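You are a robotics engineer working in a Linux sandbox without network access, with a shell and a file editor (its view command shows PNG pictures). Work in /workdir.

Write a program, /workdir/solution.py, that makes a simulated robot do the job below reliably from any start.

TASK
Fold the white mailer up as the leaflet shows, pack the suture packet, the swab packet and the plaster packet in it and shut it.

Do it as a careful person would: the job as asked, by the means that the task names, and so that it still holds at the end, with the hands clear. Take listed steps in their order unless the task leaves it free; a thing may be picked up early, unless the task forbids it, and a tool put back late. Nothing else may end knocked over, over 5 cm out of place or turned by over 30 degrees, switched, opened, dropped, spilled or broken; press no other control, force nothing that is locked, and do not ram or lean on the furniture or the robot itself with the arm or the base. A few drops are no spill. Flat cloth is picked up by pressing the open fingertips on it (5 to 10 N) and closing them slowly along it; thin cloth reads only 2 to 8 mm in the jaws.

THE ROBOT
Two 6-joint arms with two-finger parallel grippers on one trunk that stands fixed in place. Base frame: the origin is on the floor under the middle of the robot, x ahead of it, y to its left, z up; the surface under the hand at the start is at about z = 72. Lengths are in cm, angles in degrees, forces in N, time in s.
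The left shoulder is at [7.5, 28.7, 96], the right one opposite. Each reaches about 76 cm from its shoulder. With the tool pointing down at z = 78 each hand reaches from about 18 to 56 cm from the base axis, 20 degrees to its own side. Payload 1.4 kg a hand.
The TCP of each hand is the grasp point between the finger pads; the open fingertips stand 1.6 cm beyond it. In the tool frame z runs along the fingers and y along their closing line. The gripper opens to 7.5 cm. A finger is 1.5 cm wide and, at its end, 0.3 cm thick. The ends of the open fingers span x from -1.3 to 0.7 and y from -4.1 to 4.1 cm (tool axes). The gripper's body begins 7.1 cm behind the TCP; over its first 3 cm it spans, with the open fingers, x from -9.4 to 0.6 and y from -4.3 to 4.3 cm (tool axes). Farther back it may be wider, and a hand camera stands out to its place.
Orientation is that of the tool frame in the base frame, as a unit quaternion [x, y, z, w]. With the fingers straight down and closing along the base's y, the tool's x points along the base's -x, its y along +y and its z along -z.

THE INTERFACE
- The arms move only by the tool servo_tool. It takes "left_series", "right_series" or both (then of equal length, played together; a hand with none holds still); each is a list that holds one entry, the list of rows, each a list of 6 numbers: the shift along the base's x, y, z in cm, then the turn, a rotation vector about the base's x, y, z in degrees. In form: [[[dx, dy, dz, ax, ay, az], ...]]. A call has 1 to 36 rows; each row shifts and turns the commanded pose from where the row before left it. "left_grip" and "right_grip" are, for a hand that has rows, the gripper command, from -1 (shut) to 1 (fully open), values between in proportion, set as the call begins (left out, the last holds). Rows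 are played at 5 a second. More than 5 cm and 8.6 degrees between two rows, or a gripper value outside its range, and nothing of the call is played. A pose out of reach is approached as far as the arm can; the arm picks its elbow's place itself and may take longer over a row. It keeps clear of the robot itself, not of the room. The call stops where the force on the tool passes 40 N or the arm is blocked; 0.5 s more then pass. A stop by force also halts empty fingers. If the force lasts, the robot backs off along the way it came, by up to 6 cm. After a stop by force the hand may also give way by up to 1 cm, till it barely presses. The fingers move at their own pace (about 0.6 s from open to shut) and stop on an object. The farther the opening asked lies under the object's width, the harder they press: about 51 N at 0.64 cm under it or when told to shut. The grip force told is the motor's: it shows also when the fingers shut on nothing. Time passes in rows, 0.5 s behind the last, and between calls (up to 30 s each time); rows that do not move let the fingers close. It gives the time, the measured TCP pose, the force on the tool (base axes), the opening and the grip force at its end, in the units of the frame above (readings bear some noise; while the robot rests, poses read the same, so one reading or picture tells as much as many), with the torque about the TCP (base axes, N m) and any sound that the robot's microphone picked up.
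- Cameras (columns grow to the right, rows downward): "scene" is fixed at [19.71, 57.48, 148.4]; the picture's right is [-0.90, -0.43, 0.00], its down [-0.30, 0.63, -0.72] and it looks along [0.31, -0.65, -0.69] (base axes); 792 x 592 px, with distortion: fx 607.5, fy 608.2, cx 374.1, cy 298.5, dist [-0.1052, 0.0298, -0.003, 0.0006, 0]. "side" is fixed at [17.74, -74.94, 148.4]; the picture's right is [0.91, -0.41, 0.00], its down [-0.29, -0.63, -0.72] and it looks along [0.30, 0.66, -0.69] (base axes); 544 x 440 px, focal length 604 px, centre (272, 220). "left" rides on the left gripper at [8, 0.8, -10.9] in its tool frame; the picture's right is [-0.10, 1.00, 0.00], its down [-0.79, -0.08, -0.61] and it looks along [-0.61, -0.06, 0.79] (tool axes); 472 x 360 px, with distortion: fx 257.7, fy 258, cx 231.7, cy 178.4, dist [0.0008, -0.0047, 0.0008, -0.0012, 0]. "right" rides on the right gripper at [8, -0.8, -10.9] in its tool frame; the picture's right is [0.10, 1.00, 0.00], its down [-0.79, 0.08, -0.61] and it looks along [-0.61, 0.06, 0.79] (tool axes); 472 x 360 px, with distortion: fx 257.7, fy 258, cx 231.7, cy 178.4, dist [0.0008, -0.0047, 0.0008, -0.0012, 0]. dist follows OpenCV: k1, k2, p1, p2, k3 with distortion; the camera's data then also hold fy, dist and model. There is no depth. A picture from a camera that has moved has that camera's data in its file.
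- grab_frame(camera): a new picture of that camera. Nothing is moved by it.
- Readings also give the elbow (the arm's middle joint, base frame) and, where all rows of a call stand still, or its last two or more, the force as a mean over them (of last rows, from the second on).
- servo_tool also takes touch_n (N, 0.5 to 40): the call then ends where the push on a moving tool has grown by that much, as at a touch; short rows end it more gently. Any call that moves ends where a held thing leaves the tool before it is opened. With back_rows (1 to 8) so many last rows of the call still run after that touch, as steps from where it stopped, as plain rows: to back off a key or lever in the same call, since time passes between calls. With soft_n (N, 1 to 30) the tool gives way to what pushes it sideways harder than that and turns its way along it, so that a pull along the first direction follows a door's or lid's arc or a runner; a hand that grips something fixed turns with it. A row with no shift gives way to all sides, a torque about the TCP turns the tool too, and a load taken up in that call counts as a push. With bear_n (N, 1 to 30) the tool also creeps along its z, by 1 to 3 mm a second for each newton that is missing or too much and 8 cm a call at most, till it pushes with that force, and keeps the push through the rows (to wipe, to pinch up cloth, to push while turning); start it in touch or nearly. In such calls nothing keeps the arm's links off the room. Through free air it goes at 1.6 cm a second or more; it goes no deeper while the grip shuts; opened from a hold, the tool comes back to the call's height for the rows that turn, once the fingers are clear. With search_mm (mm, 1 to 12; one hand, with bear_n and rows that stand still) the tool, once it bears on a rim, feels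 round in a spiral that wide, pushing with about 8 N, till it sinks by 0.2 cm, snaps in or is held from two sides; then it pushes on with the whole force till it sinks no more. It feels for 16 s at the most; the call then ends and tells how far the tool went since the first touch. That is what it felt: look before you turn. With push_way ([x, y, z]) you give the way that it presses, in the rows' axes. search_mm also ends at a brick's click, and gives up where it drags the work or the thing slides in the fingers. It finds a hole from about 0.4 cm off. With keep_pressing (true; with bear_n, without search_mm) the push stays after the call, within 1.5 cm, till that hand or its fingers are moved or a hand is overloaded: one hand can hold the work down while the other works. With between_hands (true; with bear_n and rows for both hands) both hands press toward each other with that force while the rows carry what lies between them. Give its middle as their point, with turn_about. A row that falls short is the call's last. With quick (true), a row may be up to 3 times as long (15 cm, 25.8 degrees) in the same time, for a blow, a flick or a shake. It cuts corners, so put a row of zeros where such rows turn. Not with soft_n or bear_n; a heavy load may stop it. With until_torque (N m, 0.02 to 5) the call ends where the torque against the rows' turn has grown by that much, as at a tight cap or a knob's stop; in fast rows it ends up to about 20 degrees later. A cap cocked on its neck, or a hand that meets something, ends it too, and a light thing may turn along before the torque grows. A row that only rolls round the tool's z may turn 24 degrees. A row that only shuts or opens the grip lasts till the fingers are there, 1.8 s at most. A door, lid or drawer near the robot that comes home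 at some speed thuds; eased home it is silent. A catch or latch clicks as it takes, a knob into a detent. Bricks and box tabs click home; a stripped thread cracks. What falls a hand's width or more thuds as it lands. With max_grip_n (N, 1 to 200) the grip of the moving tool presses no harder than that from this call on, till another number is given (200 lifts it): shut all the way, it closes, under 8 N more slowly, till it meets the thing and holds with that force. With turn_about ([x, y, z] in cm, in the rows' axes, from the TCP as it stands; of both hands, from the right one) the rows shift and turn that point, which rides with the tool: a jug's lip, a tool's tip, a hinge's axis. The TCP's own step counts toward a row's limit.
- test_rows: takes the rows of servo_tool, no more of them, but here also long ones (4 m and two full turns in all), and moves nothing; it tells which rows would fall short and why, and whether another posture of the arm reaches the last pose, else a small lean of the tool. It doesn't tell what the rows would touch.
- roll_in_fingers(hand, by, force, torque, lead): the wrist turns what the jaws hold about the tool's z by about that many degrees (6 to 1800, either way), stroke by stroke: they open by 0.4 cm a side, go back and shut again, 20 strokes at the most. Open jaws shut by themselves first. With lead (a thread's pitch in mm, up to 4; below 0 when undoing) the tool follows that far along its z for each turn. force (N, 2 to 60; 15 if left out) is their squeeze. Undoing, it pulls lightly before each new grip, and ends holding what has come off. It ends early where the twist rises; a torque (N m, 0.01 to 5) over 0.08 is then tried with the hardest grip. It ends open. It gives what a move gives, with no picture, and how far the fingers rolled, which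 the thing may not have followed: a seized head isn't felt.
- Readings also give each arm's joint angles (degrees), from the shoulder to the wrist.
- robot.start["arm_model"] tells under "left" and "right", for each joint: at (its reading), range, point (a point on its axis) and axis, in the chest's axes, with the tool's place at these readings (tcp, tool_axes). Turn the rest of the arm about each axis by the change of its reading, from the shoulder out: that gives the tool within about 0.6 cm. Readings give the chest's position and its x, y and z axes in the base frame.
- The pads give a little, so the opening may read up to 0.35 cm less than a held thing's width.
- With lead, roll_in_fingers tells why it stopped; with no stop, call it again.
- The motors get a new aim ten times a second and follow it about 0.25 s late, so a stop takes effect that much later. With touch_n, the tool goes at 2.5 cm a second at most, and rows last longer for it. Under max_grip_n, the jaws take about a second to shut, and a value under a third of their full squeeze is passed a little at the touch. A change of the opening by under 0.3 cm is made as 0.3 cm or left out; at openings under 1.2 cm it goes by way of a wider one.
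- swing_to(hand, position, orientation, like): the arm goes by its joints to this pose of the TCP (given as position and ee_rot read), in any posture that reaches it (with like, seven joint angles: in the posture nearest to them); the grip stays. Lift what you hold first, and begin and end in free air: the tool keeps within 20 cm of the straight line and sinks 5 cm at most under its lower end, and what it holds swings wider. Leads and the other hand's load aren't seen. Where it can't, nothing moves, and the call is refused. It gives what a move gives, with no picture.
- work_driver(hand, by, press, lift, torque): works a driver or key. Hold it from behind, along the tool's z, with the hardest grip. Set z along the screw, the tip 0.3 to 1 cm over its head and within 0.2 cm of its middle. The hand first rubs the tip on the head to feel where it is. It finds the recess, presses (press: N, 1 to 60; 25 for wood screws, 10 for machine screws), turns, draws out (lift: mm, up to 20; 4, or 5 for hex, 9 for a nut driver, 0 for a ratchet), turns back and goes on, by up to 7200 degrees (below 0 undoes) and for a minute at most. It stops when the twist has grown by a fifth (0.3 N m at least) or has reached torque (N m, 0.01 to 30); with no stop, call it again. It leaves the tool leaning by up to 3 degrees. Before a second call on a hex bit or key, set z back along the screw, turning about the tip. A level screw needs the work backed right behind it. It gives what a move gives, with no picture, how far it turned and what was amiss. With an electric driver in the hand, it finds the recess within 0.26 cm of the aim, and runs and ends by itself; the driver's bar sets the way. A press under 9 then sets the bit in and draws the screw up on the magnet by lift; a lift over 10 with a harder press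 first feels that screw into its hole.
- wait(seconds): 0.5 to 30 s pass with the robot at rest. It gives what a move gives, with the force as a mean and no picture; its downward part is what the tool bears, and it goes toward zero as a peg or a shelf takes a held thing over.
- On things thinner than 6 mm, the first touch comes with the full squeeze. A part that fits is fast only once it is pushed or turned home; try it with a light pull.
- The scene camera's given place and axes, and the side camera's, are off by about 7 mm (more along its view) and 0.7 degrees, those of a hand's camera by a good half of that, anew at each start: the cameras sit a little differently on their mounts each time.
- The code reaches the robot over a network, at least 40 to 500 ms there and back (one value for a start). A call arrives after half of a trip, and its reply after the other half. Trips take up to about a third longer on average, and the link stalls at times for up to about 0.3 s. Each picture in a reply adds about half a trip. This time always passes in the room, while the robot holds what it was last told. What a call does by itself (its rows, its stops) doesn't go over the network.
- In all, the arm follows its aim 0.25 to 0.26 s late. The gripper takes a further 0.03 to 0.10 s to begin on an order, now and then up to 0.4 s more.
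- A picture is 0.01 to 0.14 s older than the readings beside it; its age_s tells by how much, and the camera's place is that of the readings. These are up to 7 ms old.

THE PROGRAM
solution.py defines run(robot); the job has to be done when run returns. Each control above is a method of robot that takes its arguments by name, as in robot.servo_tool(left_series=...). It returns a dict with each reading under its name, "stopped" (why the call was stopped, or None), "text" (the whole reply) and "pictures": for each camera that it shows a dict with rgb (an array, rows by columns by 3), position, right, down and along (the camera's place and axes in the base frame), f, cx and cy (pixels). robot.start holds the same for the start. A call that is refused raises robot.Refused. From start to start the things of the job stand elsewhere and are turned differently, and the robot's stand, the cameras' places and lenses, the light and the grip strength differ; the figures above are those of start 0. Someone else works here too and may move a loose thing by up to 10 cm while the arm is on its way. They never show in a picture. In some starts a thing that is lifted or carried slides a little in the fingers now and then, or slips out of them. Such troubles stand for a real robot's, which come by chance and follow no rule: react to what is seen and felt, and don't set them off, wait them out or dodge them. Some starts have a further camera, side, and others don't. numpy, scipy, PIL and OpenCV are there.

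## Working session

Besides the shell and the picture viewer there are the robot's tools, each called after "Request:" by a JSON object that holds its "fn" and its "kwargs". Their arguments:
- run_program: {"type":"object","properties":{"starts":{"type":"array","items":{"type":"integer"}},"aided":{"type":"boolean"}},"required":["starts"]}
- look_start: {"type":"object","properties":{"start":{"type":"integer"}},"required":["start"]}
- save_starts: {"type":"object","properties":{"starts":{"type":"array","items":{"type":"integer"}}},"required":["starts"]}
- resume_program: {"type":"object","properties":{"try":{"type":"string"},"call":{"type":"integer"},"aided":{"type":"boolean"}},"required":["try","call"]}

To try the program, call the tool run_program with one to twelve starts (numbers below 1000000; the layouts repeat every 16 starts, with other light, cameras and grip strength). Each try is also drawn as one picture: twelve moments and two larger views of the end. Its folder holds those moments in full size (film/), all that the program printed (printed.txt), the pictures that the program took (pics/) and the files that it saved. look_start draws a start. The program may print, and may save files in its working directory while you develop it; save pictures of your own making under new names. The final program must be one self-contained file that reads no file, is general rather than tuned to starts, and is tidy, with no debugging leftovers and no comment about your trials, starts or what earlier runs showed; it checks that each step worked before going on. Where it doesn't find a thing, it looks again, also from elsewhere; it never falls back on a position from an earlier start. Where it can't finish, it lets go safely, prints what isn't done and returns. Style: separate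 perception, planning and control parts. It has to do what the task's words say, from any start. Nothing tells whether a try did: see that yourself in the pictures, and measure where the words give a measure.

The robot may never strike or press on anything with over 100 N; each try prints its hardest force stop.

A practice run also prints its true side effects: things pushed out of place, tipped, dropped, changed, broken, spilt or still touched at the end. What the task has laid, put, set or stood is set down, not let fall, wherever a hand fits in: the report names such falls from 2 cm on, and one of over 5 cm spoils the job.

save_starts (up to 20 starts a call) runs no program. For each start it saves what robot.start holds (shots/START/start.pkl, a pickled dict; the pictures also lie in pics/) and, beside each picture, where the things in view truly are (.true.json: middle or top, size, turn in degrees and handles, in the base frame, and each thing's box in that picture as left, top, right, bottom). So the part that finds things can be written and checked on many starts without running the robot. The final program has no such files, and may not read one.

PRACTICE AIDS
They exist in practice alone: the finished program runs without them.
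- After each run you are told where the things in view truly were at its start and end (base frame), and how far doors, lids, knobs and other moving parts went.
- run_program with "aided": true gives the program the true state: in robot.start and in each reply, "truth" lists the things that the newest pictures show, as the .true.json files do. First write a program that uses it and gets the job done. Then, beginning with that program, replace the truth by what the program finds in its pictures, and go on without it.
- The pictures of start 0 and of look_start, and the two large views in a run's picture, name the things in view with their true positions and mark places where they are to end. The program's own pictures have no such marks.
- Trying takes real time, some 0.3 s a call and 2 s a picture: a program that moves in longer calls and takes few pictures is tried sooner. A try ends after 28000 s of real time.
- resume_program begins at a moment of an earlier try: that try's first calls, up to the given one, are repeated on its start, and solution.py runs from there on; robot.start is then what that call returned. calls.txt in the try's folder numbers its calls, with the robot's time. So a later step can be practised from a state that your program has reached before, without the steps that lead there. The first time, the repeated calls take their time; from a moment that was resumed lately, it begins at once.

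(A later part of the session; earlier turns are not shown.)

Request:
{"fn": "run_program", "kwargs": {"starts": [140,141,142,143,144,145,146,147,148,149,150,151], "aided": true}}

```text
start 140: the program ran to its end; ended at 1500 s after 533 calls; force stops 1, the hardest at 40 N; side effects: none; picture: runs/069_start140/film.png
truly, at the start (base frame, cm): white mailer middle [49.3, -17.7, 72.1], turned 16.0 degrees; suture packet middle [40.4, 18.5, 72.8], turned -80.0 degrees; white mailer inside top [49.2, -17.3, 72.3], turned 16.0 degrees; swab packet middle [55.3, 22.5, 72.8], turned 41.0 degrees; plaster packet middle [45.5, -42.3, 72.8], turned -144.0 degrees; white mailer left inner wall middle [30.7, -23.1, 72.1], turned to -0.0 degrees (shut 90.0, open 0.0); white mailer left wall top middle [34.0, -22.1, 72.1], turned to -0.0 degrees (shut 90.0, open 0.0); white mailer tuck flap middle [42.4, 6.3, 72.1], turned to -0.0 degrees (shut 90.0, open 0.0); white mailer left outer wall middle [37.3, -21.2, 72.1], turned to -0.0 degrees (shut 90.0, open 0.0); white mailer left lid wing middle [34.5, -4.3, 72.1], turned to 0.0 degrees (shut 90.0, open 0.0); white mailer left front ear middle [40.8, -28.9, 72.1], turned to -0.0 degrees (shut 90.0, open 0.0); white mailer left back ear middle [36.1, -12.8, 72.1], turned to 0.0 degrees (shut 90.0, open 0.0); white mailer lid middle [44.6, -1.4, 72.1], turned to -0.0 degrees (shut 90.0, open 0.0); white mailer front wall middle [51.7, -25.9, 72.1], turned to 0.0 degrees (shut 90.0, open 0.0); white mailer back wall middle [47.0, -9.4, 72.1], turned to -0.0 degrees (shut 90.0, open 0.0); white mailer right lid wing middle [54.7, 1.5, 72.1], turned to 0.0 degrees (shut 90.0, open 0.0)
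truly, at the end (base frame, cm): white mailer middle [43.0, 0.5, 72.1], turned -89.0 degrees; white mailer inside top [43.4, 0.5, 72.3], turned -89.0 degrees; plaster packet middle [44.3, 0.7, 76.3], turned -88.0 degrees; suture hank middle [38.8, 46.1, 75.7], turned -90.0 degrees; suture hank middle [38.8, 49.1, 75.7], turned -90.0 degrees; suture hank middle [38.8, 52.1, 75.7], turned -90.0 degrees; suture hank middle [38.8, 55.1, 75.7], turned -90.0 degrees; white mailer left wall top middle [42.8, 9.5, 78.5], turned to 80.7 degrees (shut 90.0, open 0.0); hank block middle [38.8, 53.5, 73.4], turned -90.0 degrees; white mailer left front ear middle [39.7, 9.4, 75.2], turned to 89.5 degrees (shut 90.0, open 0.0); white mailer right wall top middle [43.2, -8.5, 78.4], turned to 92.8 degrees (shut 90.0, open 0.0); suture hank middle [38.8, 58.1, 75.7], turned -90.0 degrees; white mailer left outer wall middle [42.8, 9.9, 75.3], turned to 89.6 degrees (shut 90.0, open 0.0); white mailer left inner wall middle [42.8, 9.1, 75.5], turned to 98.6 degrees (shut 90.0, open 0.0); white mailer right front ear middle [40.1, -8.6, 75.2], turned to 89.5 degrees (shut 90.0, open 0.0); white mailer left lid wing middle [42.9, 8.5, 75.9], turned to 94.2 degrees (shut 90.0, open 0.0)
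truly, parts that move: white mailer left inner wall turns from 90 (shut) to 0 (open) degrees: -0 at the start, -0 to 109.6 on the way, 98.6 at the end; white mailer left wall top turns from 90 (shut) to 0 (open) degrees: -0 at the start, -5.5 to 98.4 on the way, 80.7 at the end; white mailer tuck flap turns from 90 (shut) to 0 (open) degrees: -0 at the start, -0.5 to 125.9 on the way, 88.3 at the end; white mailer left outer wall turns from 90 (shut) to 0 (open) degrees: -0 at the start, -1.7 to 90.4 on the way, 89.6 at the end; white mailer left lid wing turns from 90 (shut) to 0 (open) degrees: 0 at the start, -4.6 to 172 on the way, 94.2 at the end; white mailer left front ear turns from 90 (shut) to 0 (open) degrees: -0 at the start, -1.7 to 161.9 on the way, 89.5 at the end; white mailer left back ear turns from 90 (shut) to 0 (open) degrees: 0 at the start, -10.9 to 134 on the way, 89.5 at the end; white mailer lid turns from 90 (shut) to 0 (open) degrees: -0 at the start, -15 to 91.3 on the way, 91.3 at the end
DONE

start 141: the program ran to its end; ended at 1263 s after 502 calls; force stops 0; side effects: none; picture: runs/069_start141/film.png
truly, at the start (base frame, cm): white mailer middle [36.0, -3.9, 72.1], turned -109.0 degrees; suture packet middle [47.2, 28.4, 72.8], turned 91.0 degrees; white mailer inside top [36.4, -4.0, 72.3], turned -109.0 degrees; swab packet middle [31.7, 24.3, 72.8], turned -169.0 degrees; plaster packet middle [48.3, -36.0, 72.8], turned 153.0 degrees; white mailer right outer wall middle [32.0, -15.7, 72.1], turned to -0.0 degrees (shut 90.0, open 0.0); white mailer right front ear middle [24.4, -12.0, 72.1], turned to -0.0 degrees (shut 90.0, open 0.0); white mailer left front ear middle [31.7, 9.6, 72.1],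 turned to -0.0 degrees (shut 90.0, open 0.0); white mailer right wall top middle [30.9, -19.0, 72.1], turned to 0.0 degrees (shut 90.0, open 0.0); white mailer front wall middle [28.0, -1.2, 72.1], turned to 0.0 degrees (shut 90.0, open 0.0); white mailer right back ear middle [40.4, -17.3, 72.1], turned to 0.0 degrees (shut 90.0, open 0.0); white mailer right inner wall middle [29.8, -22.3, 72.1], turned to 0.0 degrees (shut 90.0, open 0.0); white mailer back wall middle [44.2, -6.6, 72.1], turned to -0.0 degrees (shut 90.0, open 0.0); white mailer left wall top middle [41.1, 11.3, 72.1], turned to 0.0 degrees (shut 90.0, open 0.0); white mailer left outer wall middle [40.0, 8.0, 72.1], turned to -0.0 degrees (shut 90.0, open 0.0); white mailer left inner wall middle [42.2, 14.5, 72.1], turned to 0.0 degrees (shut 90.0, open 0.0)
truly, at the end (base frame, cm): white mailer middle [41.9, 1.3, 72.1], turned -93.0 degrees; suture packet middle [44.1, 1.5, 73.1], turned 86.0 degrees; white mailer inside top [42.3, 1.3, 72.3], turned -93.0 degrees; swab packet middle [43.6, 1.9, 74.7], turned 85.0 degrees; plaster packet middle [43.1, 0.6, 76.3], turned -93.0 degrees; white mailer left wall top middle [42.4, 10.3, 78.5], turned to 81.9 degrees (shut 90.0, open 0.0); white mailer left front ear middle [39.3, 10.5, 75.2], turned to 89.5 degrees (shut 90.0, open 0.0); white mailer right wall top middle [41.4, -7.7, 78.4], turned to 93.2 degrees (shut 90.0, open 0.0); white mailer left outer wall middle [42.4, 10.7, 75.3], turned to 89.6 degrees (shut 90.0, open 0.0); white mailer left inner wall middle [42.3, 9.9, 75.4], turned to 97.4 degrees (shut 90.0, open 0.0); white mailer left lid wing middle [42.4, 9.4, 75.9], turned to 93.0 degrees (shut 90.0, open 0.0); white mailer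 right front ear middle [38.4, -7.5, 75.2], turned to 89.5 degrees (shut 90.0, open 0.0); white mailer right outer wall middle [41.4, -8.0, 75.3], turned to 89.6 degrees (shut 90.0, open 0.0); white mailer left back ear middle [45.3, 10.2, 75.1], turned to 89.5 degrees (shut 90.0, open 0.0); white mailer right inner wall middle [41.5, -7.3, 75.3], turned to 86.1 degrees (shut 90.0, open 0.0); white mailer right lid wing middle [41.6, -6.8, 75.9], turned to 92.7 degrees (shut 90.0, open 0.0)
truly, parts that move: white mailer right outer wall turns from 90 (shut) to 0 (open) degrees: -0 at the start, -3.2 to 90.4 on the way, 89.6 at the end; white mailer right front ear turns from 90 (shut) to 0 (open) degrees: -0 at the start, -1.4 to 168.3 on the way, 89.5 at the end; white mailer left front ear turns from 90 (shut) to 0 (open) degrees: -0 at the start, -1.4 to 157.2 on the way, 89.5 at the end; white mailer right wall top turns from 90 (shut) to 0 (open) degrees: 0 at the start, -5.4 to 98.1 on the way, 93.2 at the end; white mailer front wall turns from 90 (shut) to 0 (open) degrees: 0 at the start, 0 to 135.1 on the way, 89.2 at the end; white mailer right back ear turns from 90 (shut) to 0 (open) degrees: 0 at the start, -12.7 to 146.8 on the way, 89.5 at the end; white mailer right inner wall turns from 90 (shut) to 0 (open) degrees: 0 at the start, 0 to 110.6 on the way, 86.1 at the end; white mailer back wall turns from 90 (shut) to 0 (open) degrees: -0 at the start, -0.1 to 143.1 on the way, 91.2 at the end
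DONE

start 142: the program ran to its end; ended at 1298 s after 508 calls; force stops 0; side effects: none; picture: runs/069_start142/film.png
truly, at the start (base frame, cm): white mailer middle [35.9, 0.8, 72.1], turned 35.0 degrees; suture packet middle [53.6, 23.8, 72.8], turned 65.0 degrees; white mailer inside top [35.6, 1.1, 72.3], turned 35.0 degrees; swab packet middle [40.7, 32.4, 72.8], turned -175.0 degrees; plaster packet middle [33.4, -43.9, 72.8], turned -75.0 degrees; white mailer left front ear middle [31.3, -12.6, 72.1], turned to -0.0 degrees (shut 90.0, open 0.0); white mailer right lid wing middle [34.9, 20.7, 72.1], turned to 0.0 degrees (shut 90.0, open 0.0); white mailer right back ear middle [40.4, 14.2, 72.1], turned to 0.0 degrees (shut 90.0, open 0.0); white mailer left outer wall middle [25.6, -6.3, 72.1], turned to -0.0 degrees (shut 90.0, open 0.0); white mailer left wall top middle [22.7, -8.3, 72.1], turned to -0.0 degrees (shut 90.0, open 0.0); white mailer lid middle [26.2, 14.7, 72.1], turned to -0.0 degrees (shut 90.0, open 0.0); white mailer front wall middle [40.7, -6.2, 72.1], turned to 0.0 degrees (shut 90.0, open 0.0); white mailer back wall middle [31.0, 7.8, 72.1], turned to -0.0 degrees (shut 90.0, open 0.0); white mailer left inner wall middle [19.9, -10.2, 72.1], turned to -0.0 degrees (shut 90.0, open 0.0); white mailer tuck flap middle [21.7, 21.3, 72.1], turned to -0.0 degrees (shut 90.0, open 0.0); white mailer right outer wall middle [46.1, 7.9, 72.1], turned to -0.0 degrees (shut 90.0, open 0.0)
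truly, at the end (base frame, cm): white mailer middle [41.6, 1.6, 72.1], turned -91.0 degrees; suture packet middle [43.7, 2.3, 73.1], turned -92.0 degrees; swab packet middle [43.4, 2.5, 74.7], turned 88.0 degrees; plaster packet middle [42.9, 2.1, 76.3], turned 89.0 degrees; suture hank middle [28.8, 41.1, 75.7], turned -90.0 degrees; suture hank middle [28.8, 44.1, 75.7], turned -90.0 degrees; suture hank middle [28.8, 47.1, 75.7], turned -90.0 degrees; suture hank middle [28.8, 50.1, 75.7], turned -90.0 degrees; hank block middle [28.8, 48.5, 73.4], turned -90.0 degrees; suture hank middle [28.8, 53.1, 75.7], turned -90.0 degrees; suture hank middle [28.8, 56.1, 75.7], turned -90.0 degrees; domed lid middle [43.3, 50.0, 75.5], turned -90.0 degrees; white mailer left wall top middle [41.8, 10.6, 78.5], turned to 81.5 degrees (shut 90.0, open 0.0); white mailer left front ear middle [38.8, 10.7, 75.2], turned to 89.5 degrees (shut 90.0, open 0.0); white mailer right wall top middle [41.4, -7.4, 78.4], turned to 93.0 degrees (shut 90.0, open 0.0); white mailer left outer wall middle [41.8, 10.9, 75.3], turned to 89.6 degrees (shut 90.0, open 0.0)
truly, parts that move: white mailer left front ear turns from 90 (shut) to 0 (open) degrees: -0 at the start, -1.4 to 157.4 on the way, 89.5 at the end; white mailer right lid wing turns from 90 (shut) to 0 (open) degrees: 0 at the start, 0 to 172 on the way, 93 at the end; white mailer right back ear turns from 90 (shut) to 0 (open) degrees: 0 at the start, -12 to 143.3 on the way, 89.5 at the end; white mailer left outer wall turns from 90 (shut) to 0 (open) degrees: -0 at the start, -1.5 to 90.4 on the way, 89.6 at the end; white mailer left wall top turns from 90 (shut) to 0 (open) degrees: -0 at the start, -5.2 to 98.1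 on the way, 81.5 at the end; white mailer lid turns from 90 (shut) to 0 (open) degrees: -0 at the start, -17.3 to 91.3 on the way, 91.3 at the end; white mailer front wall turns from 90 (shut) to 0 (open) degrees: 0 at the start, 0 to 121.3 on the way, 89.2 at the end; white mailer back wall turns from 90 (shut) to 0 (open) degrees: -0 at the start, -0.3 to 142.9 on the way, 91.2 at the end
DONE

start 143: the program ran to its end; ended at 1772 s after 844 calls; force stops 0; side effects: none; picture: runs/069_start143/film.png
truly, at the start (base frame, cm): white mailer middle [34.0, 6.9, 72.1], turned -90.0 degrees; suture packet middle [25.6, 37.1, 72.8], turned -93.0 degrees; white mailer inside top [34.4, 6.9, 72.3], turned -90.0 degrees; swab packet middle [53.2, 36.1, 72.8], turned 165.0 degrees; plaster packet middle [35.8, -24.4, 72.8], turned 148.0 degrees; white mailer left inner wall middle [33.9, 26.3, 72.1], turned to 0.0 degrees (shut 90.0, open 0.0); white mailer left wall top middle [33.9, 22.9, 72.1], turned to 0.0 degrees (shut 90.0, open 0.0); white mailer left front ear middle [25.5, 18.3, 72.1], turned to -0.0 degrees (shut 90.0, open 0.0); white mailer left outer wall middle [33.9, 19.4, 72.1], turned to -0.0 degrees (shut 90.0, open 0.0); white mailer right front ear middle [25.6, -4.5, 72.1], turned to -0.0 degrees (shut 90.0, open 0.0); white mailer left back ear middle [42.4, 18.3, 72.1], turned to 0.0 degrees (shut 90.0, open 0.0); white mailer right outer wall middle [34.0, -5.6, 72.1], turned to -0.0 degrees (shut 90.0, open 0.0); white mailer right wall top middle [34.0, -9.1, 72.1], turned to 0.0 degrees (shut 90.0, open 0.0); white mailer front wall middle [25.5, 6.9, 72.1], turned to 0.0 degrees (shut 90.0, open 0.0); white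 mailer right inner wall middle [34.0, -12.5, 72.1], turned to 0.0 degrees (shut 90.0, open 0.0); suture hank middle [28.8, 51.1, 75.7], turned -90.0 degrees
truly, at the end (base frame, cm): white mailer middle [42.4, -0.7, 72.1], turned -86.0 degrees; suture packet middle [25.6, 37.1, 72.8], turned -93.0 degrees; white mailer inside top [42.8, -0.7, 72.3], turned -86.0 degrees; swab packet middle [53.2, 36.1, 72.8], turned 165.0 degrees; plaster packet middle [30.9, -34.3, 72.8], turned 180.0 degrees; suture hank middle [28.8, 51.1, 75.7], turned -90.0 degrees; suture hank middle [28.8, 54.1, 75.7], turned -90.0 degrees; white mailer left wall top middle [41.4, 12.5, 77.4], turned to 34.3 degrees (shut 90.0, open 0.0); white mailer left lid wing middle [47.0, 10.2, 83.7], turned to -1.1 degrees (shut 90.0, open 0.0); suture hank middle [28.8, 57.1, 75.7], turned -90.0 degrees; white mailer right lid wing middle [48.6, -10.8, 83.7], turned to -0.2 degrees (shut 90.0, open 0.0); white mailer left inner wall middle [41.6, 9.5, 78.4], turned to 81.4 degrees (shut 90.0, open 0.0); white mailer right wall top middle [43.1, -9.7, 78.5], turned to 79.5 degrees (shut 90.0, open 0.0); white mailer right front ear middle [39.9, -9.9, 75.3], turned to 89.5 degrees (shut 90.0, open 0.0); white mailer left outer wall middle [41.5, 10.5, 74.6], turned to 51.6 degrees (shut 90.0, open 0.0); suture hank middle [28.8, 60.1, 75.7], turned -90.0 degrees
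truly, parts that move: white mailer left inner wall turns from 90 (shut) to 0 (open) degrees: 0 at the start, 0 to 142.5 on the way, 81.4 at the end; white mailer left wall top turns from 90 (shut) to 0 (open) degrees: 0 at the start, -5.4 to 63 on the way, 34.3 at the end; white mailer left front ear turns from 90 (shut) to 0 (open) degrees: -0 at the start, -1.3 to 158.5 on the way, 84.7 at the end; white mailer left outer wall turns from 90 (shut) to 0 (open) degrees: -0 at the start, -1.6 to 90.5 on the way, 51.6 at the end; white mailer right front ear turns from 90 (shut) to 0 (open) degrees: -0 at the start, -1.3 to 161.7 on the way, 89.5 at the end; white mailer left back ear turns from 90 (shut) to 0 (open) degrees: 0 at the start, -11 to 141.4 on the way, 86.9 at the end; white mailer right outer wall turns from 90 (shut) to 0 (open) degrees: -0 at the start, -2.8 to 90.4 on the way, 89.6 at the end; white mailer right wall top turns from 90 (shut) to 0 (open) degrees: 0 at the start, -5.3 to 85.3 on the way, 79.5 at the end
GAVE UP locking a side wall

start 144: the program ran to its end; ended at 1413 s after 559 calls; force stops 0; side effects: none; picture: runs/069_start144/film.png
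truly, at the start (base frame, cm): white mailer middle [43.9, -9.8, 72.1], turned -96.0 degrees; suture packet middle [37.3, 21.8, 72.8], turned -168.0 degrees; white mailer inside top [44.3, -9.9, 72.3], turned -96.0 degrees; swab packet middle [52.5, 19.5, 72.8], turned -168.0 degrees; plaster packet middle [55.4, -38.9, 72.8], turned -78.0 degrees; white mailer left front ear middle [36.9, 2.4, 72.1], turned to -0.0 degrees (shut 90.0, open 0.0); white mailer right front ear middle [34.3, -20.2, 72.1], turned to -0.0 degrees (shut 90.0, open 0.0); white mailer front wall middle [35.5, -8.9, 72.1], turned to 0.0 degrees (shut 90.0, open 0.0); white mailer left wall top middle [45.7, 6.1, 72.1], turned to 0.0 degrees (shut 90.0, open 0.0); white mailer left outer wall middle [45.4, 2.6, 72.1], turned to -0.0 degrees (shut 90.0, open 0.0); white mailer left inner wall middle [46.1, 9.5, 72.1], turned to 0.0 degrees (shut 90.0, open 0.0); white mailer right outer wall middle [42.5, -22.3, 72.1], turned to -0.0 degrees (shut 90.0, open 0.0); white mailer right wall top middle [42.1, -25.7, 72.1], turned to 0.0 degrees (shut 90.0, open 0.0); white mailer right inner wall middle [41.8, -29.1, 72.1], turned to 0.0 degrees (shut 90.0, open 0.0); white mailer right back ear middle [51.0, -22.1, 72.1], turned to 0.0 degrees (shut 90.0, open 0.0); white mailer left back ear middle [53.6, 0.5, 72.1], turned to 0.0 degrees (shut 90.0, open 0.0)
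truly, at the end (base frame, cm): white mailer middle [41.9, 2.0, 72.1], turned -91.0 degrees; suture packet middle [44.0, 2.0, 73.1], turned 87.0 degrees; white mailer inside top [42.3, 2.0, 72.3], turned -91.0 degrees; swab packet middle [43.6, 1.9, 74.7], turned 89.0 degrees; plaster packet middle [43.5, 1.7, 76.3], turned 89.0 degrees; suture hank middle [38.8, 41.1, 75.7], turned -90.0 degrees; suture hank middle [38.8, 44.1, 75.7], turned -90.0 degrees; suture hank middle [38.8, 47.1, 75.7], turned -90.0 degrees; suture hank middle [38.8, 50.1, 75.7], turned -90.0 degrees; hank block middle [38.8, 48.5, 73.4], turned -90.0 degrees; white mailer left wall top middle [42.1, 11.1, 78.5], turned to 80.5 degrees (shut 90.0, open 0.0); white mailer left front ear middle [39.0, 11.1, 75.2], turned to 89.5 degrees (shut 90.0, open 0.0); suture hank middle [38.8, 56.1, 75.7], turned -90.0 degrees; white mailer left outer wall middle [42.1, 11.4, 75.3], turned to 89.7 degrees (shut 90.0, open 0.0); white mailer left inner wall middle [42.1, 10.7, 75.5], turned to 99.4 degrees (shut 90.0, open 0.0); white mailer left lid wing middle [42.2, 10.1, 75.9], turned to 93.0 degrees (shut 90.0, open 0.0)
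truly, parts that move: white mailer left front ear turns from 90 (shut) to 0 (open) degrees: -0 at the start, -0 to 158.2 on the way, 89.5 at the end; white mailer right front ear turns from 90 (shut) to 0 (open) degrees: -0 at the start, -0.4 to 162.2 on the way, 89.5 at the end; white mailer front wall turns from 90 (shut) to 0 (open) degrees: 0 at the start, 0 to 129.3 on the way, 89.2 at the end; white mailer left wall top turns from 90 (shut) to 0 (open) degrees: 0 at the start, -5.3 to 98.2 on the way, 80.5 at the end; white mailer left outer wall turns from 90 (shut) to 0 (open) degrees: -0 at the start, -1.6 to 90.4 on the way, 89.7 at the end; white mailer left inner wall turns from 90 (shut) to 0 (open) degrees: 0 at the start, -0.1 to 128.6 on the way, 99.4 at the end; white mailer right outer wall turns from 90 (shut) to 0 (open) degrees: -0 at the start, -2.8 to 90.4 on the way, 89.6 at the end; white mailer right wall top turns from 90 (shut) to 0 (open) degrees: 0 at the start, -5.4 to 94.9 on the way, 93.4 at the end
moving the swab packet aside: the swab packet is not in the fingers
DONE

start 145: the program ran to its end; ended at 1638 s after 691 calls; force stops 0; side effects: none; picture: runs/069_start145/film.png
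truly, at the start (base frame, cm): white mailer middle [38.6, -18.8, 72.1], turned -83.0 degrees; suture packet middle [59.6, 19.8, 72.8], turned -78.0 degrees; white mailer inside top [39.0, -18.8, 72.3], turned -83.0 degrees; swab packet middle [58.6, 2.9, 72.8], turned 59.0 degrees; plaster packet middle [53.3, -44.8, 72.8], turned -49.0 degrees; suture hank middle [33.8, 45.1, 75.7], turned -90.0 degrees; suture hank middle [33.8, 42.1, 75.7], turned -90.0 degrees; suture hank middle [33.8, 48.1, 75.7], turned -90.0 degrees; suture hank middle [33.8, 39.1, 75.7], turned -90.0 degrees; suture hank middle [33.8, 51.1, 75.7], turned -90.0 degrees; suture hank middle [33.8, 36.1, 75.7], turned -90.0 degrees; hank block middle [33.8, 43.5, 73.4], turned -90.0 degrees; domed lid middle [48.3, 45.0, 75.5], turned -90.0 degrees; white mailer right front ear middle [31.6, -31.1, 72.1], turned to -0.0 degrees (shut 90.0, open 0.0); white mailer right outer wall middle [40.1, -31.2, 72.1], turned to -0.0 degrees (shut 90.0, open 0.0); white mailer front wall middle [30.2, -19.8, 72.1], turned to 0.0 degrees (shut 90.0, open 0.0)
truly, at the end (base frame, cm): white mailer middle [41.4, -1.2, 72.1], turned -96.0 degrees; suture packet middle [43.6, -0.6, 73.1], turned -95.0 degrees; swab packet middle [43.4, -0.9, 74.7], turned 85.0 degrees; plaster packet middle [42.2, -2.0, 76.3], turned 84.0 degrees; hank block middle [33.8, 43.5, 73.4], turned -90.0 degrees; domed lid middle [48.3, 45.0, 75.5], turned -90.0 degrees; white mailer right wall top middle [40.5, -10.2, 78.5], turned to 88.9 degrees (shut 90.0, open 0.0); white mailer right front ear middle [37.4, -9.9, 75.2], turned to 89.5 degrees (shut 90.0, open 0.0); white mailer right outer wall middle [40.4, -10.5,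 75.3], turned to 89.6 degrees (shut 90.0, open 0.0); white mailer left wall top middle [42.4, 7.7, 78.5], turned to 80.6 degrees (shut 90.0, open 0.0); white mailer right inner wall middle [40.5, -9.8, 75.4], turned to 90.5 degrees (shut 90.0, open 0.0); white mailer right lid wing middle [40.7, -9.3, 75.9], turned to 92.3 degrees (shut 90.0, open 0.0); white mailer left front ear middle [39.4, 8.0, 75.2], turned to 89.5 degrees (shut 90.0, open 0.0); white mailer right back ear middle [43.4, -10.5, 75.1], turned to 89.5 degrees (shut 90.0, open 0.0); white mailer left outer wall middle [42.4, 8.1, 75.3], turned to 89.6 degrees (shut 90.0, open 0.0); white mailer left inner wall middle [42.3, 7.3, 75.5], turned to 98.7 degrees (shut 90.0, open 0.0)
truly, parts that move: white mailer right front ear turns from 90 (shut) to 0 (open) degrees: -0 at the start, -1.3 to 163.9 on the way, 89.5 at the end; white mailer right outer wall turns from 90 (shut) to 0 (open) degrees: -0 at the start, -3.5 to 90.4 on the way, 89.6 at the end; white mailer front wall turns from 90 (shut) to 0 (open) degrees: 0 at the start, 0 to 123.7 on the way, 89.2 at the end; white mailer right wall top turns from 90 (shut) to 0 (open) degrees: 0 at the start, -5.2 to 95.2 on the way, 88.9 at the end; white mailer right inner wall turns from 90 (shut) to 0 (open) degrees: 0 at the start, 0 to 113.4 on the way, 90.5 at the end; white mailer left inner wall turns from 90 (shut) to 0 (open) degrees: 0 at the start, 0 to 100.3 on the way, 98.7 at the end; white mailer left wall top turns from 90 (shut) to 0 (open) degrees: 0 at the start, -5.4 to 98.1 on the way, 80.6 at the end; white mailer left outer wall turns from 90 (shut) to 0 (open) degrees: -0 at the start, -1.7 to 90.4 on the way, 89.6 at the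 end
DONE

start 146: the program ran to its end; ended at 1162 s after 496 calls; force stops 0; side effects: none; picture: runs/069_start146/film.png
truly, at the start (base frame, cm): white mailer middle [34.4, 11.7, 72.1], turned -78.0 degrees; suture packet middle [40.5, 43.8, 72.8], turned 6.0 degrees; white mailer inside top [34.8, 11.7, 72.3], turned -78.0 degrees; swab packet middle [51.6, 38.7, 72.8], turned -119.0 degrees; plaster packet middle [37.2, -29.3, 72.8], turned -15.0 degrees; white mailer right front ear middle [28.6, -1.2, 72.1], turned to -0.0 degrees (shut 90.0, open 0.0); white mailer front wall middle [26.1, 9.9, 72.1], turned to -0.0 degrees (shut 90.0, open 0.0); white mailer right outer wall middle [37.0, -0.6, 72.1], turned to -0.0 degrees (shut 90.0, open 0.0); white mailer right wall top middle [37.8, -4.0, 72.1], turned to 0.0 degrees (shut 90.0, open 0.0); white mailer right inner wall middle [38.5, -7.3, 72.1], turned to 0.0 degrees (shut 90.0, open 0.0); white mailer right back ear middle [45.0, 2.3, 72.1], turned to 0.0 degrees (shut 90.0, open 0.0); white mailer left wall top middle [31.1, 27.3, 72.1], turned to 0.0 degrees (shut 90.0, open 0.0); white mailer left outer wall middle [31.8, 23.9, 72.1], turned to -0.0 degrees (shut 90.0, open 0.0); white mailer back wall middle [42.8, 13.5, 72.1], turned to -0.0 degrees (shut 90.0, open 0.0); white mailer left inner wall middle [30.3, 30.6, 72.1], turned to 0.0 degrees (shut 90.0, open 0.0); white mailer left front ear middle [23.8, 21.0, 72.1], turned to -0.0 degrees (shut 90.0, open 0.0)
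truly, at the end (base frame, cm): white mailer middle [40.7, 0.9, 72.1], turned -91.0 degrees; suture packet middle [43.1, 0.9, 73.1], turned -92.0 degrees; white mailer inside top [41.1, 0.9, 72.3], turned -91.0 degrees; swab packet middle [42.4, 0.9, 74.7], turned 88.0 degrees; plaster packet middle [42.0, 0.2, 76.3], turned 90.0 degrees; suture hank middle [33.8, 51.1, 75.7], turned -90.0 degrees; suture hank middle [33.8, 54.1, 75.7], turned -90.0 degrees; white mailer left wall top middle [40.9, 9.9, 78.5], turned to 81.4 degrees (shut 90.0, open 0.0); suture hank middle [33.8, 57.1, 75.7], turned -90.0 degrees; white mailer right wall top middle [40.6, -8.2, 78.4], turned to 93.5 degrees (shut 90.0, open 0.0); white mailer left front ear middle [37.8, 9.9, 75.2], turned to 89.5 degrees (shut 90.0, open 0.0); white mailer left outer wall middle [40.9, 10.2, 75.3], turned to 89.6 degrees (shut 90.0, open 0.0); white mailer right front ear middle [37.5, -8.1, 75.2], turned to 89.5 degrees (shut 90.0, open 0.0); white mailer left inner wall middle [40.8, 9.5, 75.5], turned to 97.9 degrees (shut 90.0, open 0.0); white mailer left lid wing middle [40.9, 9.0, 75.9], turned to 92.2 degrees (shut 90.0, open 0.0); white mailer right outer wall middle [40.6, -8.5, 75.3], turned to 89.6 degrees (shut 90.0, open 0.0)
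truly, parts that move: white mailer right front ear turns from 90 (shut) to 0 (open) degrees: -0 at the start, -4.1 to 166 on the way, 89.5 at the end; white mailer front wall turns from 90 (shut) to 0 (open) degrees: -0 at the start, -0 to 137.7 on the way, 89.2 at the end; white mailer right outer wall turns from 90 (shut) to 0 (open) degrees: -0 at the start, -2.8 to 90.4 on the way, 89.6 at the end; white mailer right wall top turns from 90 (shut) to 0 (open) degrees: 0 at the start, -5.4 to 97.8 on the way, 93.5 at the end; white mailer right inner wall turns from 90 (shut) to 0 (open) degrees: 0 at the start, 0 to 111.4 on the way, 85.8 at the end; white mailer right back ear turns from 90 (shut) to 0 (open) degrees: 0 at the start, -11.8 to 139.7 on the way, 89.5 at the end; white mailer left wall top turns from 90 (shut) to 0 (open) degrees: 0 at the start, -5.4 to 98.3 on the way, 81.4 at the end; white mailer left outer wall turns from 90 (shut) to 0 (open) degrees: -0 at the start, -1.6 to 90.4 on the way, 89.6 at the end
DONE

start 147: the program ran to its end; ended at 1237 s after 490 calls; force stops 1, the hardest at 40 N; side effects: none; picture: runs/069_start147/film.png
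truly, at the start (base frame, cm): white mailer middle [35.3, 5.6, 72.1], turned -92.0 degrees; suture packet middle [37.5, 37.2, 72.8], turned 17.0 degrees; white mailer inside top [35.7, 5.6, 72.3], turned -92.0 degrees; swab packet middle [58.9, 28.5, 72.8], turned -123.0 degrees; plaster packet middle [42.7, -40.2, 72.8], turned -45.0 degrees; white mailer right wall top middle [34.8, -10.4, 72.1], turned to 0.0 degrees (shut 90.0, open 0.0); white mailer right outer wall middle [34.9, -6.9, 72.1], turned to -0.0 degrees (shut 90.0, open 0.0); white mailer right inner wall middle [34.7, -13.8, 72.1], turned to 0.0 degrees (shut 90.0, open 0.0); white mailer right front ear middle [26.6, -5.5, 72.1], turned to -0.0 degrees (shut 90.0, open 0.0); white mailer left wall top middle [35.8, 21.6, 72.1], turned to 0.0 degrees (shut 90.0, open 0.0); white mailer left inner wall middle [35.9, 25.0, 72.1], turned to 0.0 degrees (shut 90.0, open 0.0); white mailer left outer wall middle [35.7, 18.1, 72.1], turned to -0.0 degrees (shut 90.0, open 0.0); white mailer left front ear middle [27.3, 17.2, 72.1], turned to -0.0 degrees (shut 90.0, open 0.0); white mailer right back ear middle [43.4, -6.0, 72.1], turned to 0.0 degrees (shut 90.0, open 0.0); white mailer left back ear middle [44.1, 16.7, 72.1], turned to 0.0 degrees (shut 90.0, open 0.0); white mailer front wall middle [26.8, 5.9, 72.1], turned to -0.0 degrees (shut 90.0, open 0.0)
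truly, at the end (base frame, cm): white mailer middle [41.1, 0.7, 72.1], turned -90.0 degrees; suture packet middle [43.3, 1.0, 73.1], turned -90.0 degrees; white mailer inside top [41.5, 0.7, 72.3], turned -90.0 degrees; swab packet middle [42.7, 0.7, 74.7], turned 92.0 degrees; plaster packet middle [42.8, 0.5, 76.3], turned 89.0 degrees; suture hank middle [33.8, 46.1, 75.7], turned -90.0 degrees; suture hank middle [33.8, 49.1, 75.7], turned -90.0 degrees; suture hank middle [33.8, 52.1, 75.7], turned -90.0 degrees; suture hank middle [33.8, 55.1, 75.7], turned -90.0 degrees; white mailer left wall top middle [41.0, 9.7, 78.5], turned to 79.7 degrees (shut 90.0, open 0.0); hank block middle [33.8, 53.5, 73.4], turned -90.0 degrees; white mailer left front ear middle [38.0, 9.7, 75.2], turned to 89.5 degrees (shut 90.0, open 0.0); white mailer right wall top middle [41.1, -8.4, 78.4], turned to 93.0 degrees (shut 90.0, open 0.0); white mailer left outer wall middle [41.0, 10.0, 75.3], turned to 89.7 degrees (shut 90.0, open 0.0); white mailer left inner wall middle [41.0, 9.3, 75.5], turned to 100.1 degrees (shut 90.0, open 0.0); white mailer left lid wing middle [41.1, 8.7, 75.9], turned to 93.1 degrees (shut 90.0, open 0.0)
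truly, parts that move: white mailer right wall top turns from 90 (shut) to 0 (open) degrees: 0 at the start, -5.4 to 97.9 on the way, 93 at the end; white mailer right outer wall turns from 90 (shut) to 0 (open) degrees: -0 at the start, -3.2 to 90.4 on the way, 89.6 at the end; white mailer right inner wall turns from 90 (shut) to 0 (open) degrees: 0 at the start, 0 to 102 on the way, 86.4 at the end; white mailer right front ear turns from 90 (shut) to 0 (open) degrees: -0 at the start, -0 to 162.7 on the way, 89.5 at the end; white mailer left wall top turns from 90 (shut) to 0 (open) degrees: 0 at the start, -5.3 to 97.8 on the way, 79.7 at the end; white mailer left inner wall turns from 90 (shut) to 0 (open) degrees: 0 at the start, 0 to 121.2 on the way, 100.1 at the end; white mailer left outer wall turns from 90 (shut) to 0 (open) degrees: -0 at the start, -1.5 to 90.4 on the way, 89.7 at the end; white mailer left front ear turns from 90 (shut) to 0 (open) degrees: -0 at the start, -1 to 158.3 on the way, 89.5 at the end
laying the mailer straight: stopped in row 5 (left hand): the force on the tool passed its limit at 40 N (the readings are from after the stop); the commanded pose is now the measured one
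DONE

start 148: the program ran to its end; ended at 201 s after 124 calls; force stops 0; side effects: none; picture: runs/069_start148/film.png
truly, at the start (base frame, cm): white mailer middle [50.7, -14.5, 72.1], turned 94.0 degrees; suture packet middle [48.2, 27.9, 72.8], turned 141.0 degrees; white mailer inside top [50.3, -14.5, 72.3], turned 94.0 degrees; swab packet middle [56.6, 14.3, 72.8], turned -147.0 degrees; plaster packet middle [36.8, -46.1, 72.8], turned -140.0 degrees; white mailer lid middle [33.7, -15.5, 72.1], turned to -0.0 degrees (shut 90.0, open 0.0); white mailer tuck flap middle [25.7, -16.0, 72.1], turned to -0.0 degrees (shut 90.0, open 0.0); white mailer left lid wing middle [34.4, -26.0, 72.1], turned to 0.0 degrees (shut 90.0, open 0.0); white mailer right lid wing middle [33.1, -5.0, 72.1], turned to 0.0 degrees (shut 90.0, open 0.0); white mailer back wall middle [42.1, -15.0, 72.1], turned to -0.0 degrees (shut 90.0, open 0.0); white mailer left back ear middle [43.0, -26.3, 72.1], turned to 0.0 degrees (shut 90.0, open 0.0); white mailer right back ear middle [41.5, -3.6, 72.1], turned to 0.0 degrees (shut 90.0, open 0.0); suture hank middle [28.8, 36.1, 75.7], turned -90.0 degrees; white mailer right inner wall middle [49.4, 4.9, 72.1], turned to 0.0 degrees (shut 90.0, open 0.0); white mailer right wall top middle [49.6, 1.5, 72.1], turned to 0.0 degrees (shut 90.0, open 0.0); white mailer left outer wall middle [51.5, -26.9, 72.1], turned to -0.0 degrees (shut 90.0, open 0.0)
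truly, at the end (base frame, cm): white mailer middle [50.7, -14.5, 72.1], turned 94.0 degrees; suture packet middle [39.9, 24.0, 72.8], turned 140.0 degrees; white mailer inside top [50.3, -14.5, 72.3], turned 94.0 degrees; swab packet middle [56.6, 14.3, 72.8], turned -147.0 degrees; plaster packet middle [36.8, -46.1, 72.8], turned -140.0 degrees; suture hank middle [28.8, 36.1, 75.7], turned -90.0 degrees; suture hank middle [28.8, 39.1, 75.7], turned -90.0 degrees; suture hank middle [28.8, 42.1, 75.7], turned -90.0 degrees; suture hank middle [28.8, 45.1, 75.7], turned -90.0 degrees; white mailer left lid wing middle [34.4, -26.0, 72.1], turned to 0.0 degrees (shut 90.0, open 0.0); suture hank middle [28.8, 48.1, 75.7], turned -90.0 degrees; hank block middle [28.8, 43.5, 73.4], turned -90.0 degrees; suture hank middle [28.8, 51.1, 75.7], turned -90.0 degrees; white mailer left back ear middle [43.0, -26.3, 72.1], turned to 0.0 degrees (shut 90.0, open 0.0); domed lid middle [43.3, 45.0, 75.5], turned -90.0 degrees; white mailer tuck flap middle [25.7, -16.0, 72.1], turned to -0.0 degrees (shut 90.0, open 0.0)
truly, parts that move: white mailer lid turns from 90 (shut) to 0 (open) degrees: -0 at the start, -0 to -0 on the way, -0 at the end; white mailer tuck flap turns from 90 (shut) to 0 (open) degrees: -0 at the start, -0 to -0 on the way, -0 at the end; white mailer left lid wing turns from 90 (shut) to 0 (open) degrees: 0 at the start, 0 to 0 on the way, 0 at the end; white mailer right lid wing turns from 90 (shut) to 0 (open) degrees: 0 at the start, 0 to 0 on the way, 0 at the end; white mailer back wall turns from 90 (shut) to 0 (open) degrees: -0 at the start, -0 to -0 on the way, -0 at the end; white mailer left back ear turns from 90 (shut) to 0 (open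) degrees: 0 at the start, 0 to 0 on the way, 0 at the end; white mailer right back ear turns from 90 (shut) to 0 (open) degrees: 0 at the start, 0 to 0 on the way, 0 at the end; white mailer right inner wall turns from 90 (shut) to 0 (open) degrees: 0 at the start, 0 to 0 on the way, 0 at the end
moving the suture packet aside: there is no free spot for the suture packet
moving the suture packet aside: there is no free spot for the suture packet
moving the suture packet aside: the suture packet is not in the fingers
moving the suture packet aside: there is no free spot for the suture packet
GAVE UP moving the suture packet aside

start 149: the program ran to its end; ended at 1259 s after 495 calls; force stops 0; side effects: none; picture: runs/069_start149/film.png
truly, at the start (base frame, cm): white mailer middle [40.7, 7.5, 72.1], turned -67.0 degrees; suture packet middle [37.7, 42.0, 72.8], turned -28.0 degrees; white mailer inside top [41.1, 7.7, 72.3], turned -67.0 degrees; swab packet middle [54.5, 36.7, 72.8], turned -62.0 degrees; plaster packet middle [52.9, -21.1, 72.8], turned -138.0 degrees; white mailer front wall middle [32.8, 4.1, 72.1], turned to 0.0 degrees (shut 90.0, open 0.0); white mailer right front ear middle [37.4, -6.3, 72.1], turned to -0.0 degrees (shut 90.0, open 0.0); white mailer left front ear middle [28.5, 14.6, 72.1], turned to -0.0 degrees (shut 90.0, open 0.0); white mailer right outer wall middle [45.6, -4.0, 72.1], turned to -0.0 degrees (shut 90.0, open 0.0); white mailer right wall top middle [47.0, -7.2, 72.1], turned to 0.0 degrees (shut 90.0, open 0.0); white mailer left inner wall middle [33.1, 25.3, 72.1], turned to 0.0 degrees (shut 90.0, open 0.0); white mailer left wall top middle [34.4, 22.2, 72.1], turned to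 0.0 degrees (shut 90.0, open 0.0); white mailer left outer wall middle [35.8, 19.0, 72.1], turned to -0.0 degrees (shut 90.0, open 0.0); white mailer right inner wall middle [48.3, -10.4, 72.1], turned to 0.0 degrees (shut 90.0, open 0.0); white mailer back wall middle [48.6, 10.9, 72.1], turned to -0.0 degrees (shut 90.0, open 0.0); white mailer right back ear middle [52.9, 0.3, 72.1], turned to 0.0 degrees (shut 90.0, open 0.0)
truly, at the end (base frame, cm): white mailer middle [39.8, 0.8, 72.1], turned -90.0 degrees; suture packet middle [41.8, 0.5, 73.1], turned -89.0 degrees; white mailer inside top [40.2, 0.8, 72.3], turned -90.0 degrees; swab packet middle [41.5, 0.8, 74.7], turned -91.0 degrees; suture hank middle [28.8, 51.1, 75.7], turned -90.0 degrees; suture hank middle [28.8, 54.1, 75.7], turned -90.0 degrees; white mailer left wall top middle [39.8, 9.8, 78.5], turned to 80.6 degrees (shut 90.0, open 0.0); white mailer right wall top middle [39.9, -8.3, 78.4], turned to 93.0 degrees (shut 90.0, open 0.0); white mailer left front ear middle [36.7, 9.7, 75.2], turned to 89.5 degrees (shut 90.0, open 0.0); white mailer left outer wall middle [39.8, 10.1, 75.3], turned to 89.6 degrees (shut 90.0, open 0.0); white mailer left inner wall middle [39.8, 9.4, 75.5], turned to 98.6 degrees (shut 90.0, open 0.0); white mailer right front ear middle [36.9, -8.3, 75.2], turned to 89.5 degrees (shut 90.0, open 0.0); white mailer left lid wing middle [39.9, 8.8, 75.9], turned to 92.7 degrees (shut 90.0, open 0.0); white mailer right outer wall middle [39.9, -8.6, 75.3], turned to 89.6 degrees (shut 90.0, open 0.0); white mailer left back ear middle [42.7, 9.8, 75.1], turned to 89.5 degrees (shut 90.0, open 0.0); white mailer right inner wall middle [39.9, -7.9, 75.3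], turned to 86.3 degrees (shut 90.0, open 0.0)
truly, parts that move: white mailer front wall turns from 90 (shut) to 0 (open) degrees: 0 at the start, 0 to 128.1 on the way, 89.2 at the end; white mailer right front ear turns from 90 (shut) to 0 (open) degrees: -0 at the start, -0 to 162.2 on the way, 89.5 at the end; white mailer left front ear turns from 90 (shut) to 0 (open) degrees: -0 at the start, -1.1 to 161.4 on the way, 89.5 at the end; white mailer right outer wall turns from 90 (shut) to 0 (open) degrees: -0 at the start, -3.3 to 90.4 on the way, 89.6 at the end; white mailer right wall top turns from 90 (shut) to 0 (open) degrees: 0 at the start, -5.3 to 94.5 on the way, 93 at the end; white mailer left inner wall turns from 90 (shut) to 0 (open) degrees: 0 at the start, -0.2 to 110.5 on the way, 98.6 at the end; white mailer left wall top turns from 90 (shut) to 0 (open) degrees: 0 at the start, -5.2 to 98.1 on the way, 80.6 at the end; white mailer left outer wall turns from 90 (shut) to 0 (open) degrees: -0 at the start, -1.5 to 90.4 on the way, 89.6 at the end
packing the suture packet: the suture packet is not in the fingers
DONE

start 150: the program ran to its end; ended at 1372 s after 551 calls; force stops 0; side effects: none; picture: runs/069_start150/film.png
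truly, at the start (base frame, cm): white mailer middle [45.1, -14.3, 72.1], turned -153.0 degrees; suture packet middle [40.0, 10.7, 72.8], turned 24.0 degrees; white mailer inside top [45.3, -14.6, 72.3], turned -153.0 degrees; swab packet middle [53.5, 21.8, 72.8], turned -125.0 degrees; plaster packet middle [38.5, -48.3, 72.8], turned 135.0 degrees; white mailer front wall middle [41.2, -6.7, 72.1], turned to 0.0 degrees (shut 90.0, open 0.0); white mailer right front ear middle [31.1, -12.1, 72.1], turned to -0.0 degrees (shut 90.0, open 0.0); white mailer right inner wall middle [27.9, -23.2, 72.1], turned to -0.0 degrees (shut 90.0, open 0.0); white mailer left front ear middle [51.3, -1.6, 72.1], turned to -0.0 degrees (shut 90.0, open 0.0); white mailer right wall top middle [30.9, -21.7, 72.1], turned to -0.0 degrees (shut 90.0, open 0.0); white mailer right outer wall middle [34.0, -20.0, 72.1], turned to -0.0 degrees (shut 90.0, open 0.0); white mailer right back ear middle [38.9, -27.0, 72.1], turned to 0.0 degrees (shut 90.0, open 0.0); white mailer right lid wing middle [43.6, -34.2, 72.1], turned to 0.0 degrees (shut 90.0, open 0.0); suture hank middle [38.8, 36.1, 75.7], turned -90.0 degrees; white mailer back wall middle [49.0, -21.9, 72.1], turned to -0.0 degrees (shut 90.0, open 0.0); white mailer left outer wall middle [56.2, -8.5, 72.1], turned to -0.0 degrees (shut 90.0, open 0.0)
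truly, at the end (base frame, cm): white mailer middle [40.0, -0.9, 72.1], turned -93.0 degrees; suture packet middle [42.2, -0.8, 73.1], turned -94.0 degrees; white mailer inside top [40.4, -0.9, 72.3], turned -93.0 degrees; swab packet middle [41.8, -0.6, 74.7], turned 86.0 degrees; plaster packet middle [40.7, -1.0, 76.3], turned -94.0 degrees; suture hank middle [38.8, 36.1, 75.7], turned -90.0 degrees; suture hank middle [38.8, 39.1, 75.7], turned -90.0 degrees; suture hank middle [38.8, 42.1, 75.7], turned -90.0 degrees; suture hank middle [38.8, 45.1, 75.7], turned -90.0 degrees; suture hank middle [38.8, 48.1, 75.7], turned -90.0 degrees; hank block middle [38.8, 43.5, 73.4], turned -90.0 degrees; suture hank middle [38.8, 51.1, 75.7], turned -90.0 degrees; white mailer right wall top middle [39.6, -9.9, 78.4], turned to 91.5 degrees (shut 90.0, open 0.0); white mailer right front ear middle [36.5, -9.7, 75.2], turned to 89.5 degrees (shut 90.0, open 0.0); white mailer left wall top middle [40.5, 8.1, 78.5], turned to 81.2 degrees (shut 90.0, open 0.0); white mailer right outer wall middle [39.5, -10.3, 75.3], turned to 89.6 degrees (shut 90.0, open 0.0)
truly, parts that move: white mailer front wall turns from 90 (shut) to 0 (open) degrees: 0 at the start, 0 to 138.3 on the way, 89.3 at the end; white mailer right front ear turns from 90 (shut) to 0 (open) degrees: -0 at the start, -7.1 to 166.4 on the way, 89.5 at the end; white mailer right inner wall turns from 90 (shut) to 0 (open) degrees: -0 at the start, -0 to 110.9 on the way, 87.9 at the end; white mailer left front ear turns from 90 (shut) to 0 (open) degrees: -0 at the start, -7.1 to 162.9 on the way, 89.5 at the end; white mailer right wall top turns from 90 (shut) to 0 (open) degrees: -0 at the start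, -5.2 to 98.1 on the way, 91.5 at the end; white mailer right outer wall turns from 90 (shut) to 0 (open) degrees: -0 at the start, -2.6 to 90.4 on the way, 89.6 at the end; white mailer right back ear turns from 90 (shut) to 0 (open) degrees: 0 at the start, -12 to 143.2 on the way, 89.5 at the end; white mailer right lid wing turns from 90 (shut) to 0 (open) degrees: 0 at the start, -0.1 to 172 on the way, 92.8 at the end
DONE

start 151: the program ran to its end; ended at 1179 s after 525 calls; force stops 0; side effects: none; picture: runs/069_start151/film.png
truly, at the start (base frame, cm): white mailer middle [38.3, -6.4, 72.1], turned -110.0 degrees; suture packet middle [30.8, 24.3, 72.8], turned 155.0 degrees; white mailer inside top [38.7, -6.6, 72.3], turned -110.0 degrees; swab packet middle [50.4, 27.7, 72.8], turned 53.0 degrees; plaster packet middle [54.0, -43.2, 72.8], turned -11.0 degrees; white mailer left front ear middle [34.2, 7.1, 72.1], turned to -0.0 degrees (shut 90.0, open 0.0); white mailer left inner wall middle [44.8, 11.9, 72.1], turned to 0.0 degrees (shut 90.0, open 0.0); white mailer left wall top middle [43.7, 8.6, 72.1], turned to 0.0 degrees (shut 90.0, open 0.0); white mailer left outer wall middle [42.5, 5.3, 72.1], turned to -0.0 degrees (shut 90.0, open 0.0); white mailer right front ear middle [26.6, -14.3, 72.1], turned to -0.0 degrees (shut 90.0, open 0.0); white mailer right outer wall middle [34.1, -18.2, 72.1], turned to -0.0 degrees (shut 90.0, open 0.0); white mailer right wall top middle [33.0, -21.5, 72.1], turned to 0.0 degrees (shut 90.0, open 0.0); white mailer right inner wall middle [31.8, -24.7, 72.1], turned to 0.0 degrees (shut 90.0, open 0.0); white mailer front wall middle [30.3, -3.6, 72.1], turned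 to 0.0 degrees (shut 90.0, open 0.0); white mailer left back ear middle [50.0, 1.5, 72.1], turned to 0.0 degrees (shut 90.0, open 0.0); white mailer right back ear middle [42.4, -20.0, 72.1], turned to 0.0 degrees (shut 90.0, open 0.0)
truly, at the end (base frame, cm): white mailer middle [42.0, 1.0, 72.1], turned -92.0 degrees; suture packet middle [44.3, 1.2, 73.1], turned 86.0 degrees; plaster packet middle [43.1, 0.2, 76.3], turned 89.0 degrees; hank block middle [28.8, 48.5, 73.4], turned -90.0 degrees; white mailer left wall top middle [42.4, 10.0, 78.4], turned to 93.5 degrees (shut 90.0, open 0.0); white mailer right wall top middle [41.7, -8.0, 78.4], turned to 93.0 degrees (shut 90.0, open 0.0); white mailer left front ear middle [39.4, 10.1, 75.2], turned to 89.5 degrees (shut 90.0, open 0.0); white mailer left outer wall middle [42.4, 10.3, 75.3], turned to 89.6 degrees (shut 90.0, open 0.0); white mailer right front ear middle [38.6, -7.9, 75.2], turned to 89.5 degrees (shut 90.0, open 0.0); white mailer left inner wall middle [42.4, 9.6, 75.3], turned to 85.9 degrees (shut 90.0, open 0.0); white mailer left lid wing middle [42.5, 9.1, 75.9], turned to 92.5 degrees (shut 90.0, open 0.0); white mailer right outer wall middle [41.7, -8.3, 75.3], turned to 89.6 degrees (shut 90.0, open 0.0); white mailer right inner wall middle [41.7, -7.6, 75.3], turned to 86.3 degrees (shut 90.0, open 0.0); white mailer right lid wing middle [41.8, -7.1, 75.9], turned to 92.5 degrees (shut 90.0, open 0.0); white mailer right back ear middle [44.6, -8.1, 75.1], turned to 89.5 degrees (shut 90.0, open 0.0); white mailer lid middle [42.1, 1.0, 78.2], turned to 91.4 degrees (shut 90.0, open 0.0)
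truly, parts that move: white mailer left front ear turns from 90 (shut) to 0 (open) degrees: -0 at the start, -3.7 to 160.2 on the way, 89.5 at the end; white mailer left inner wall turns from 90 (shut) to 0 (open) degrees: 0 at the start, 0 to 111 on the way, 85.9 at the end; white mailer left wall top turns from 90 (shut) to 0 (open) degrees: 0 at the start, -5.3 to 94.9 on the way, 93.5 at the end; white mailer left outer wall turns from 90 (shut) to 0 (open) degrees: -0 at the start, -1.6 to 90.4 on the way, 89.6 at the end; white mailer right front ear turns from 90 (shut) to 0 (open) degrees: -0 at the start, -3.7 to 170.3 on the way, 89.5 at the end; white mailer right outer wall turns from 90 (shut) to 0 (open) degrees: -0 at the start, -2.8 to 90.4 on the way, 89.6 at the end; white mailer right wall top turns from 90 (shut) to 0 (open) degrees: 0 at the start, -5.1 to 94.9 on the way, 93 at the end; white mailer right inner wall turns from 90 (shut) to 0 (open) degrees: 0 at the start, 0 to 111.6 on the way, 86.3 at the end
DONE
```

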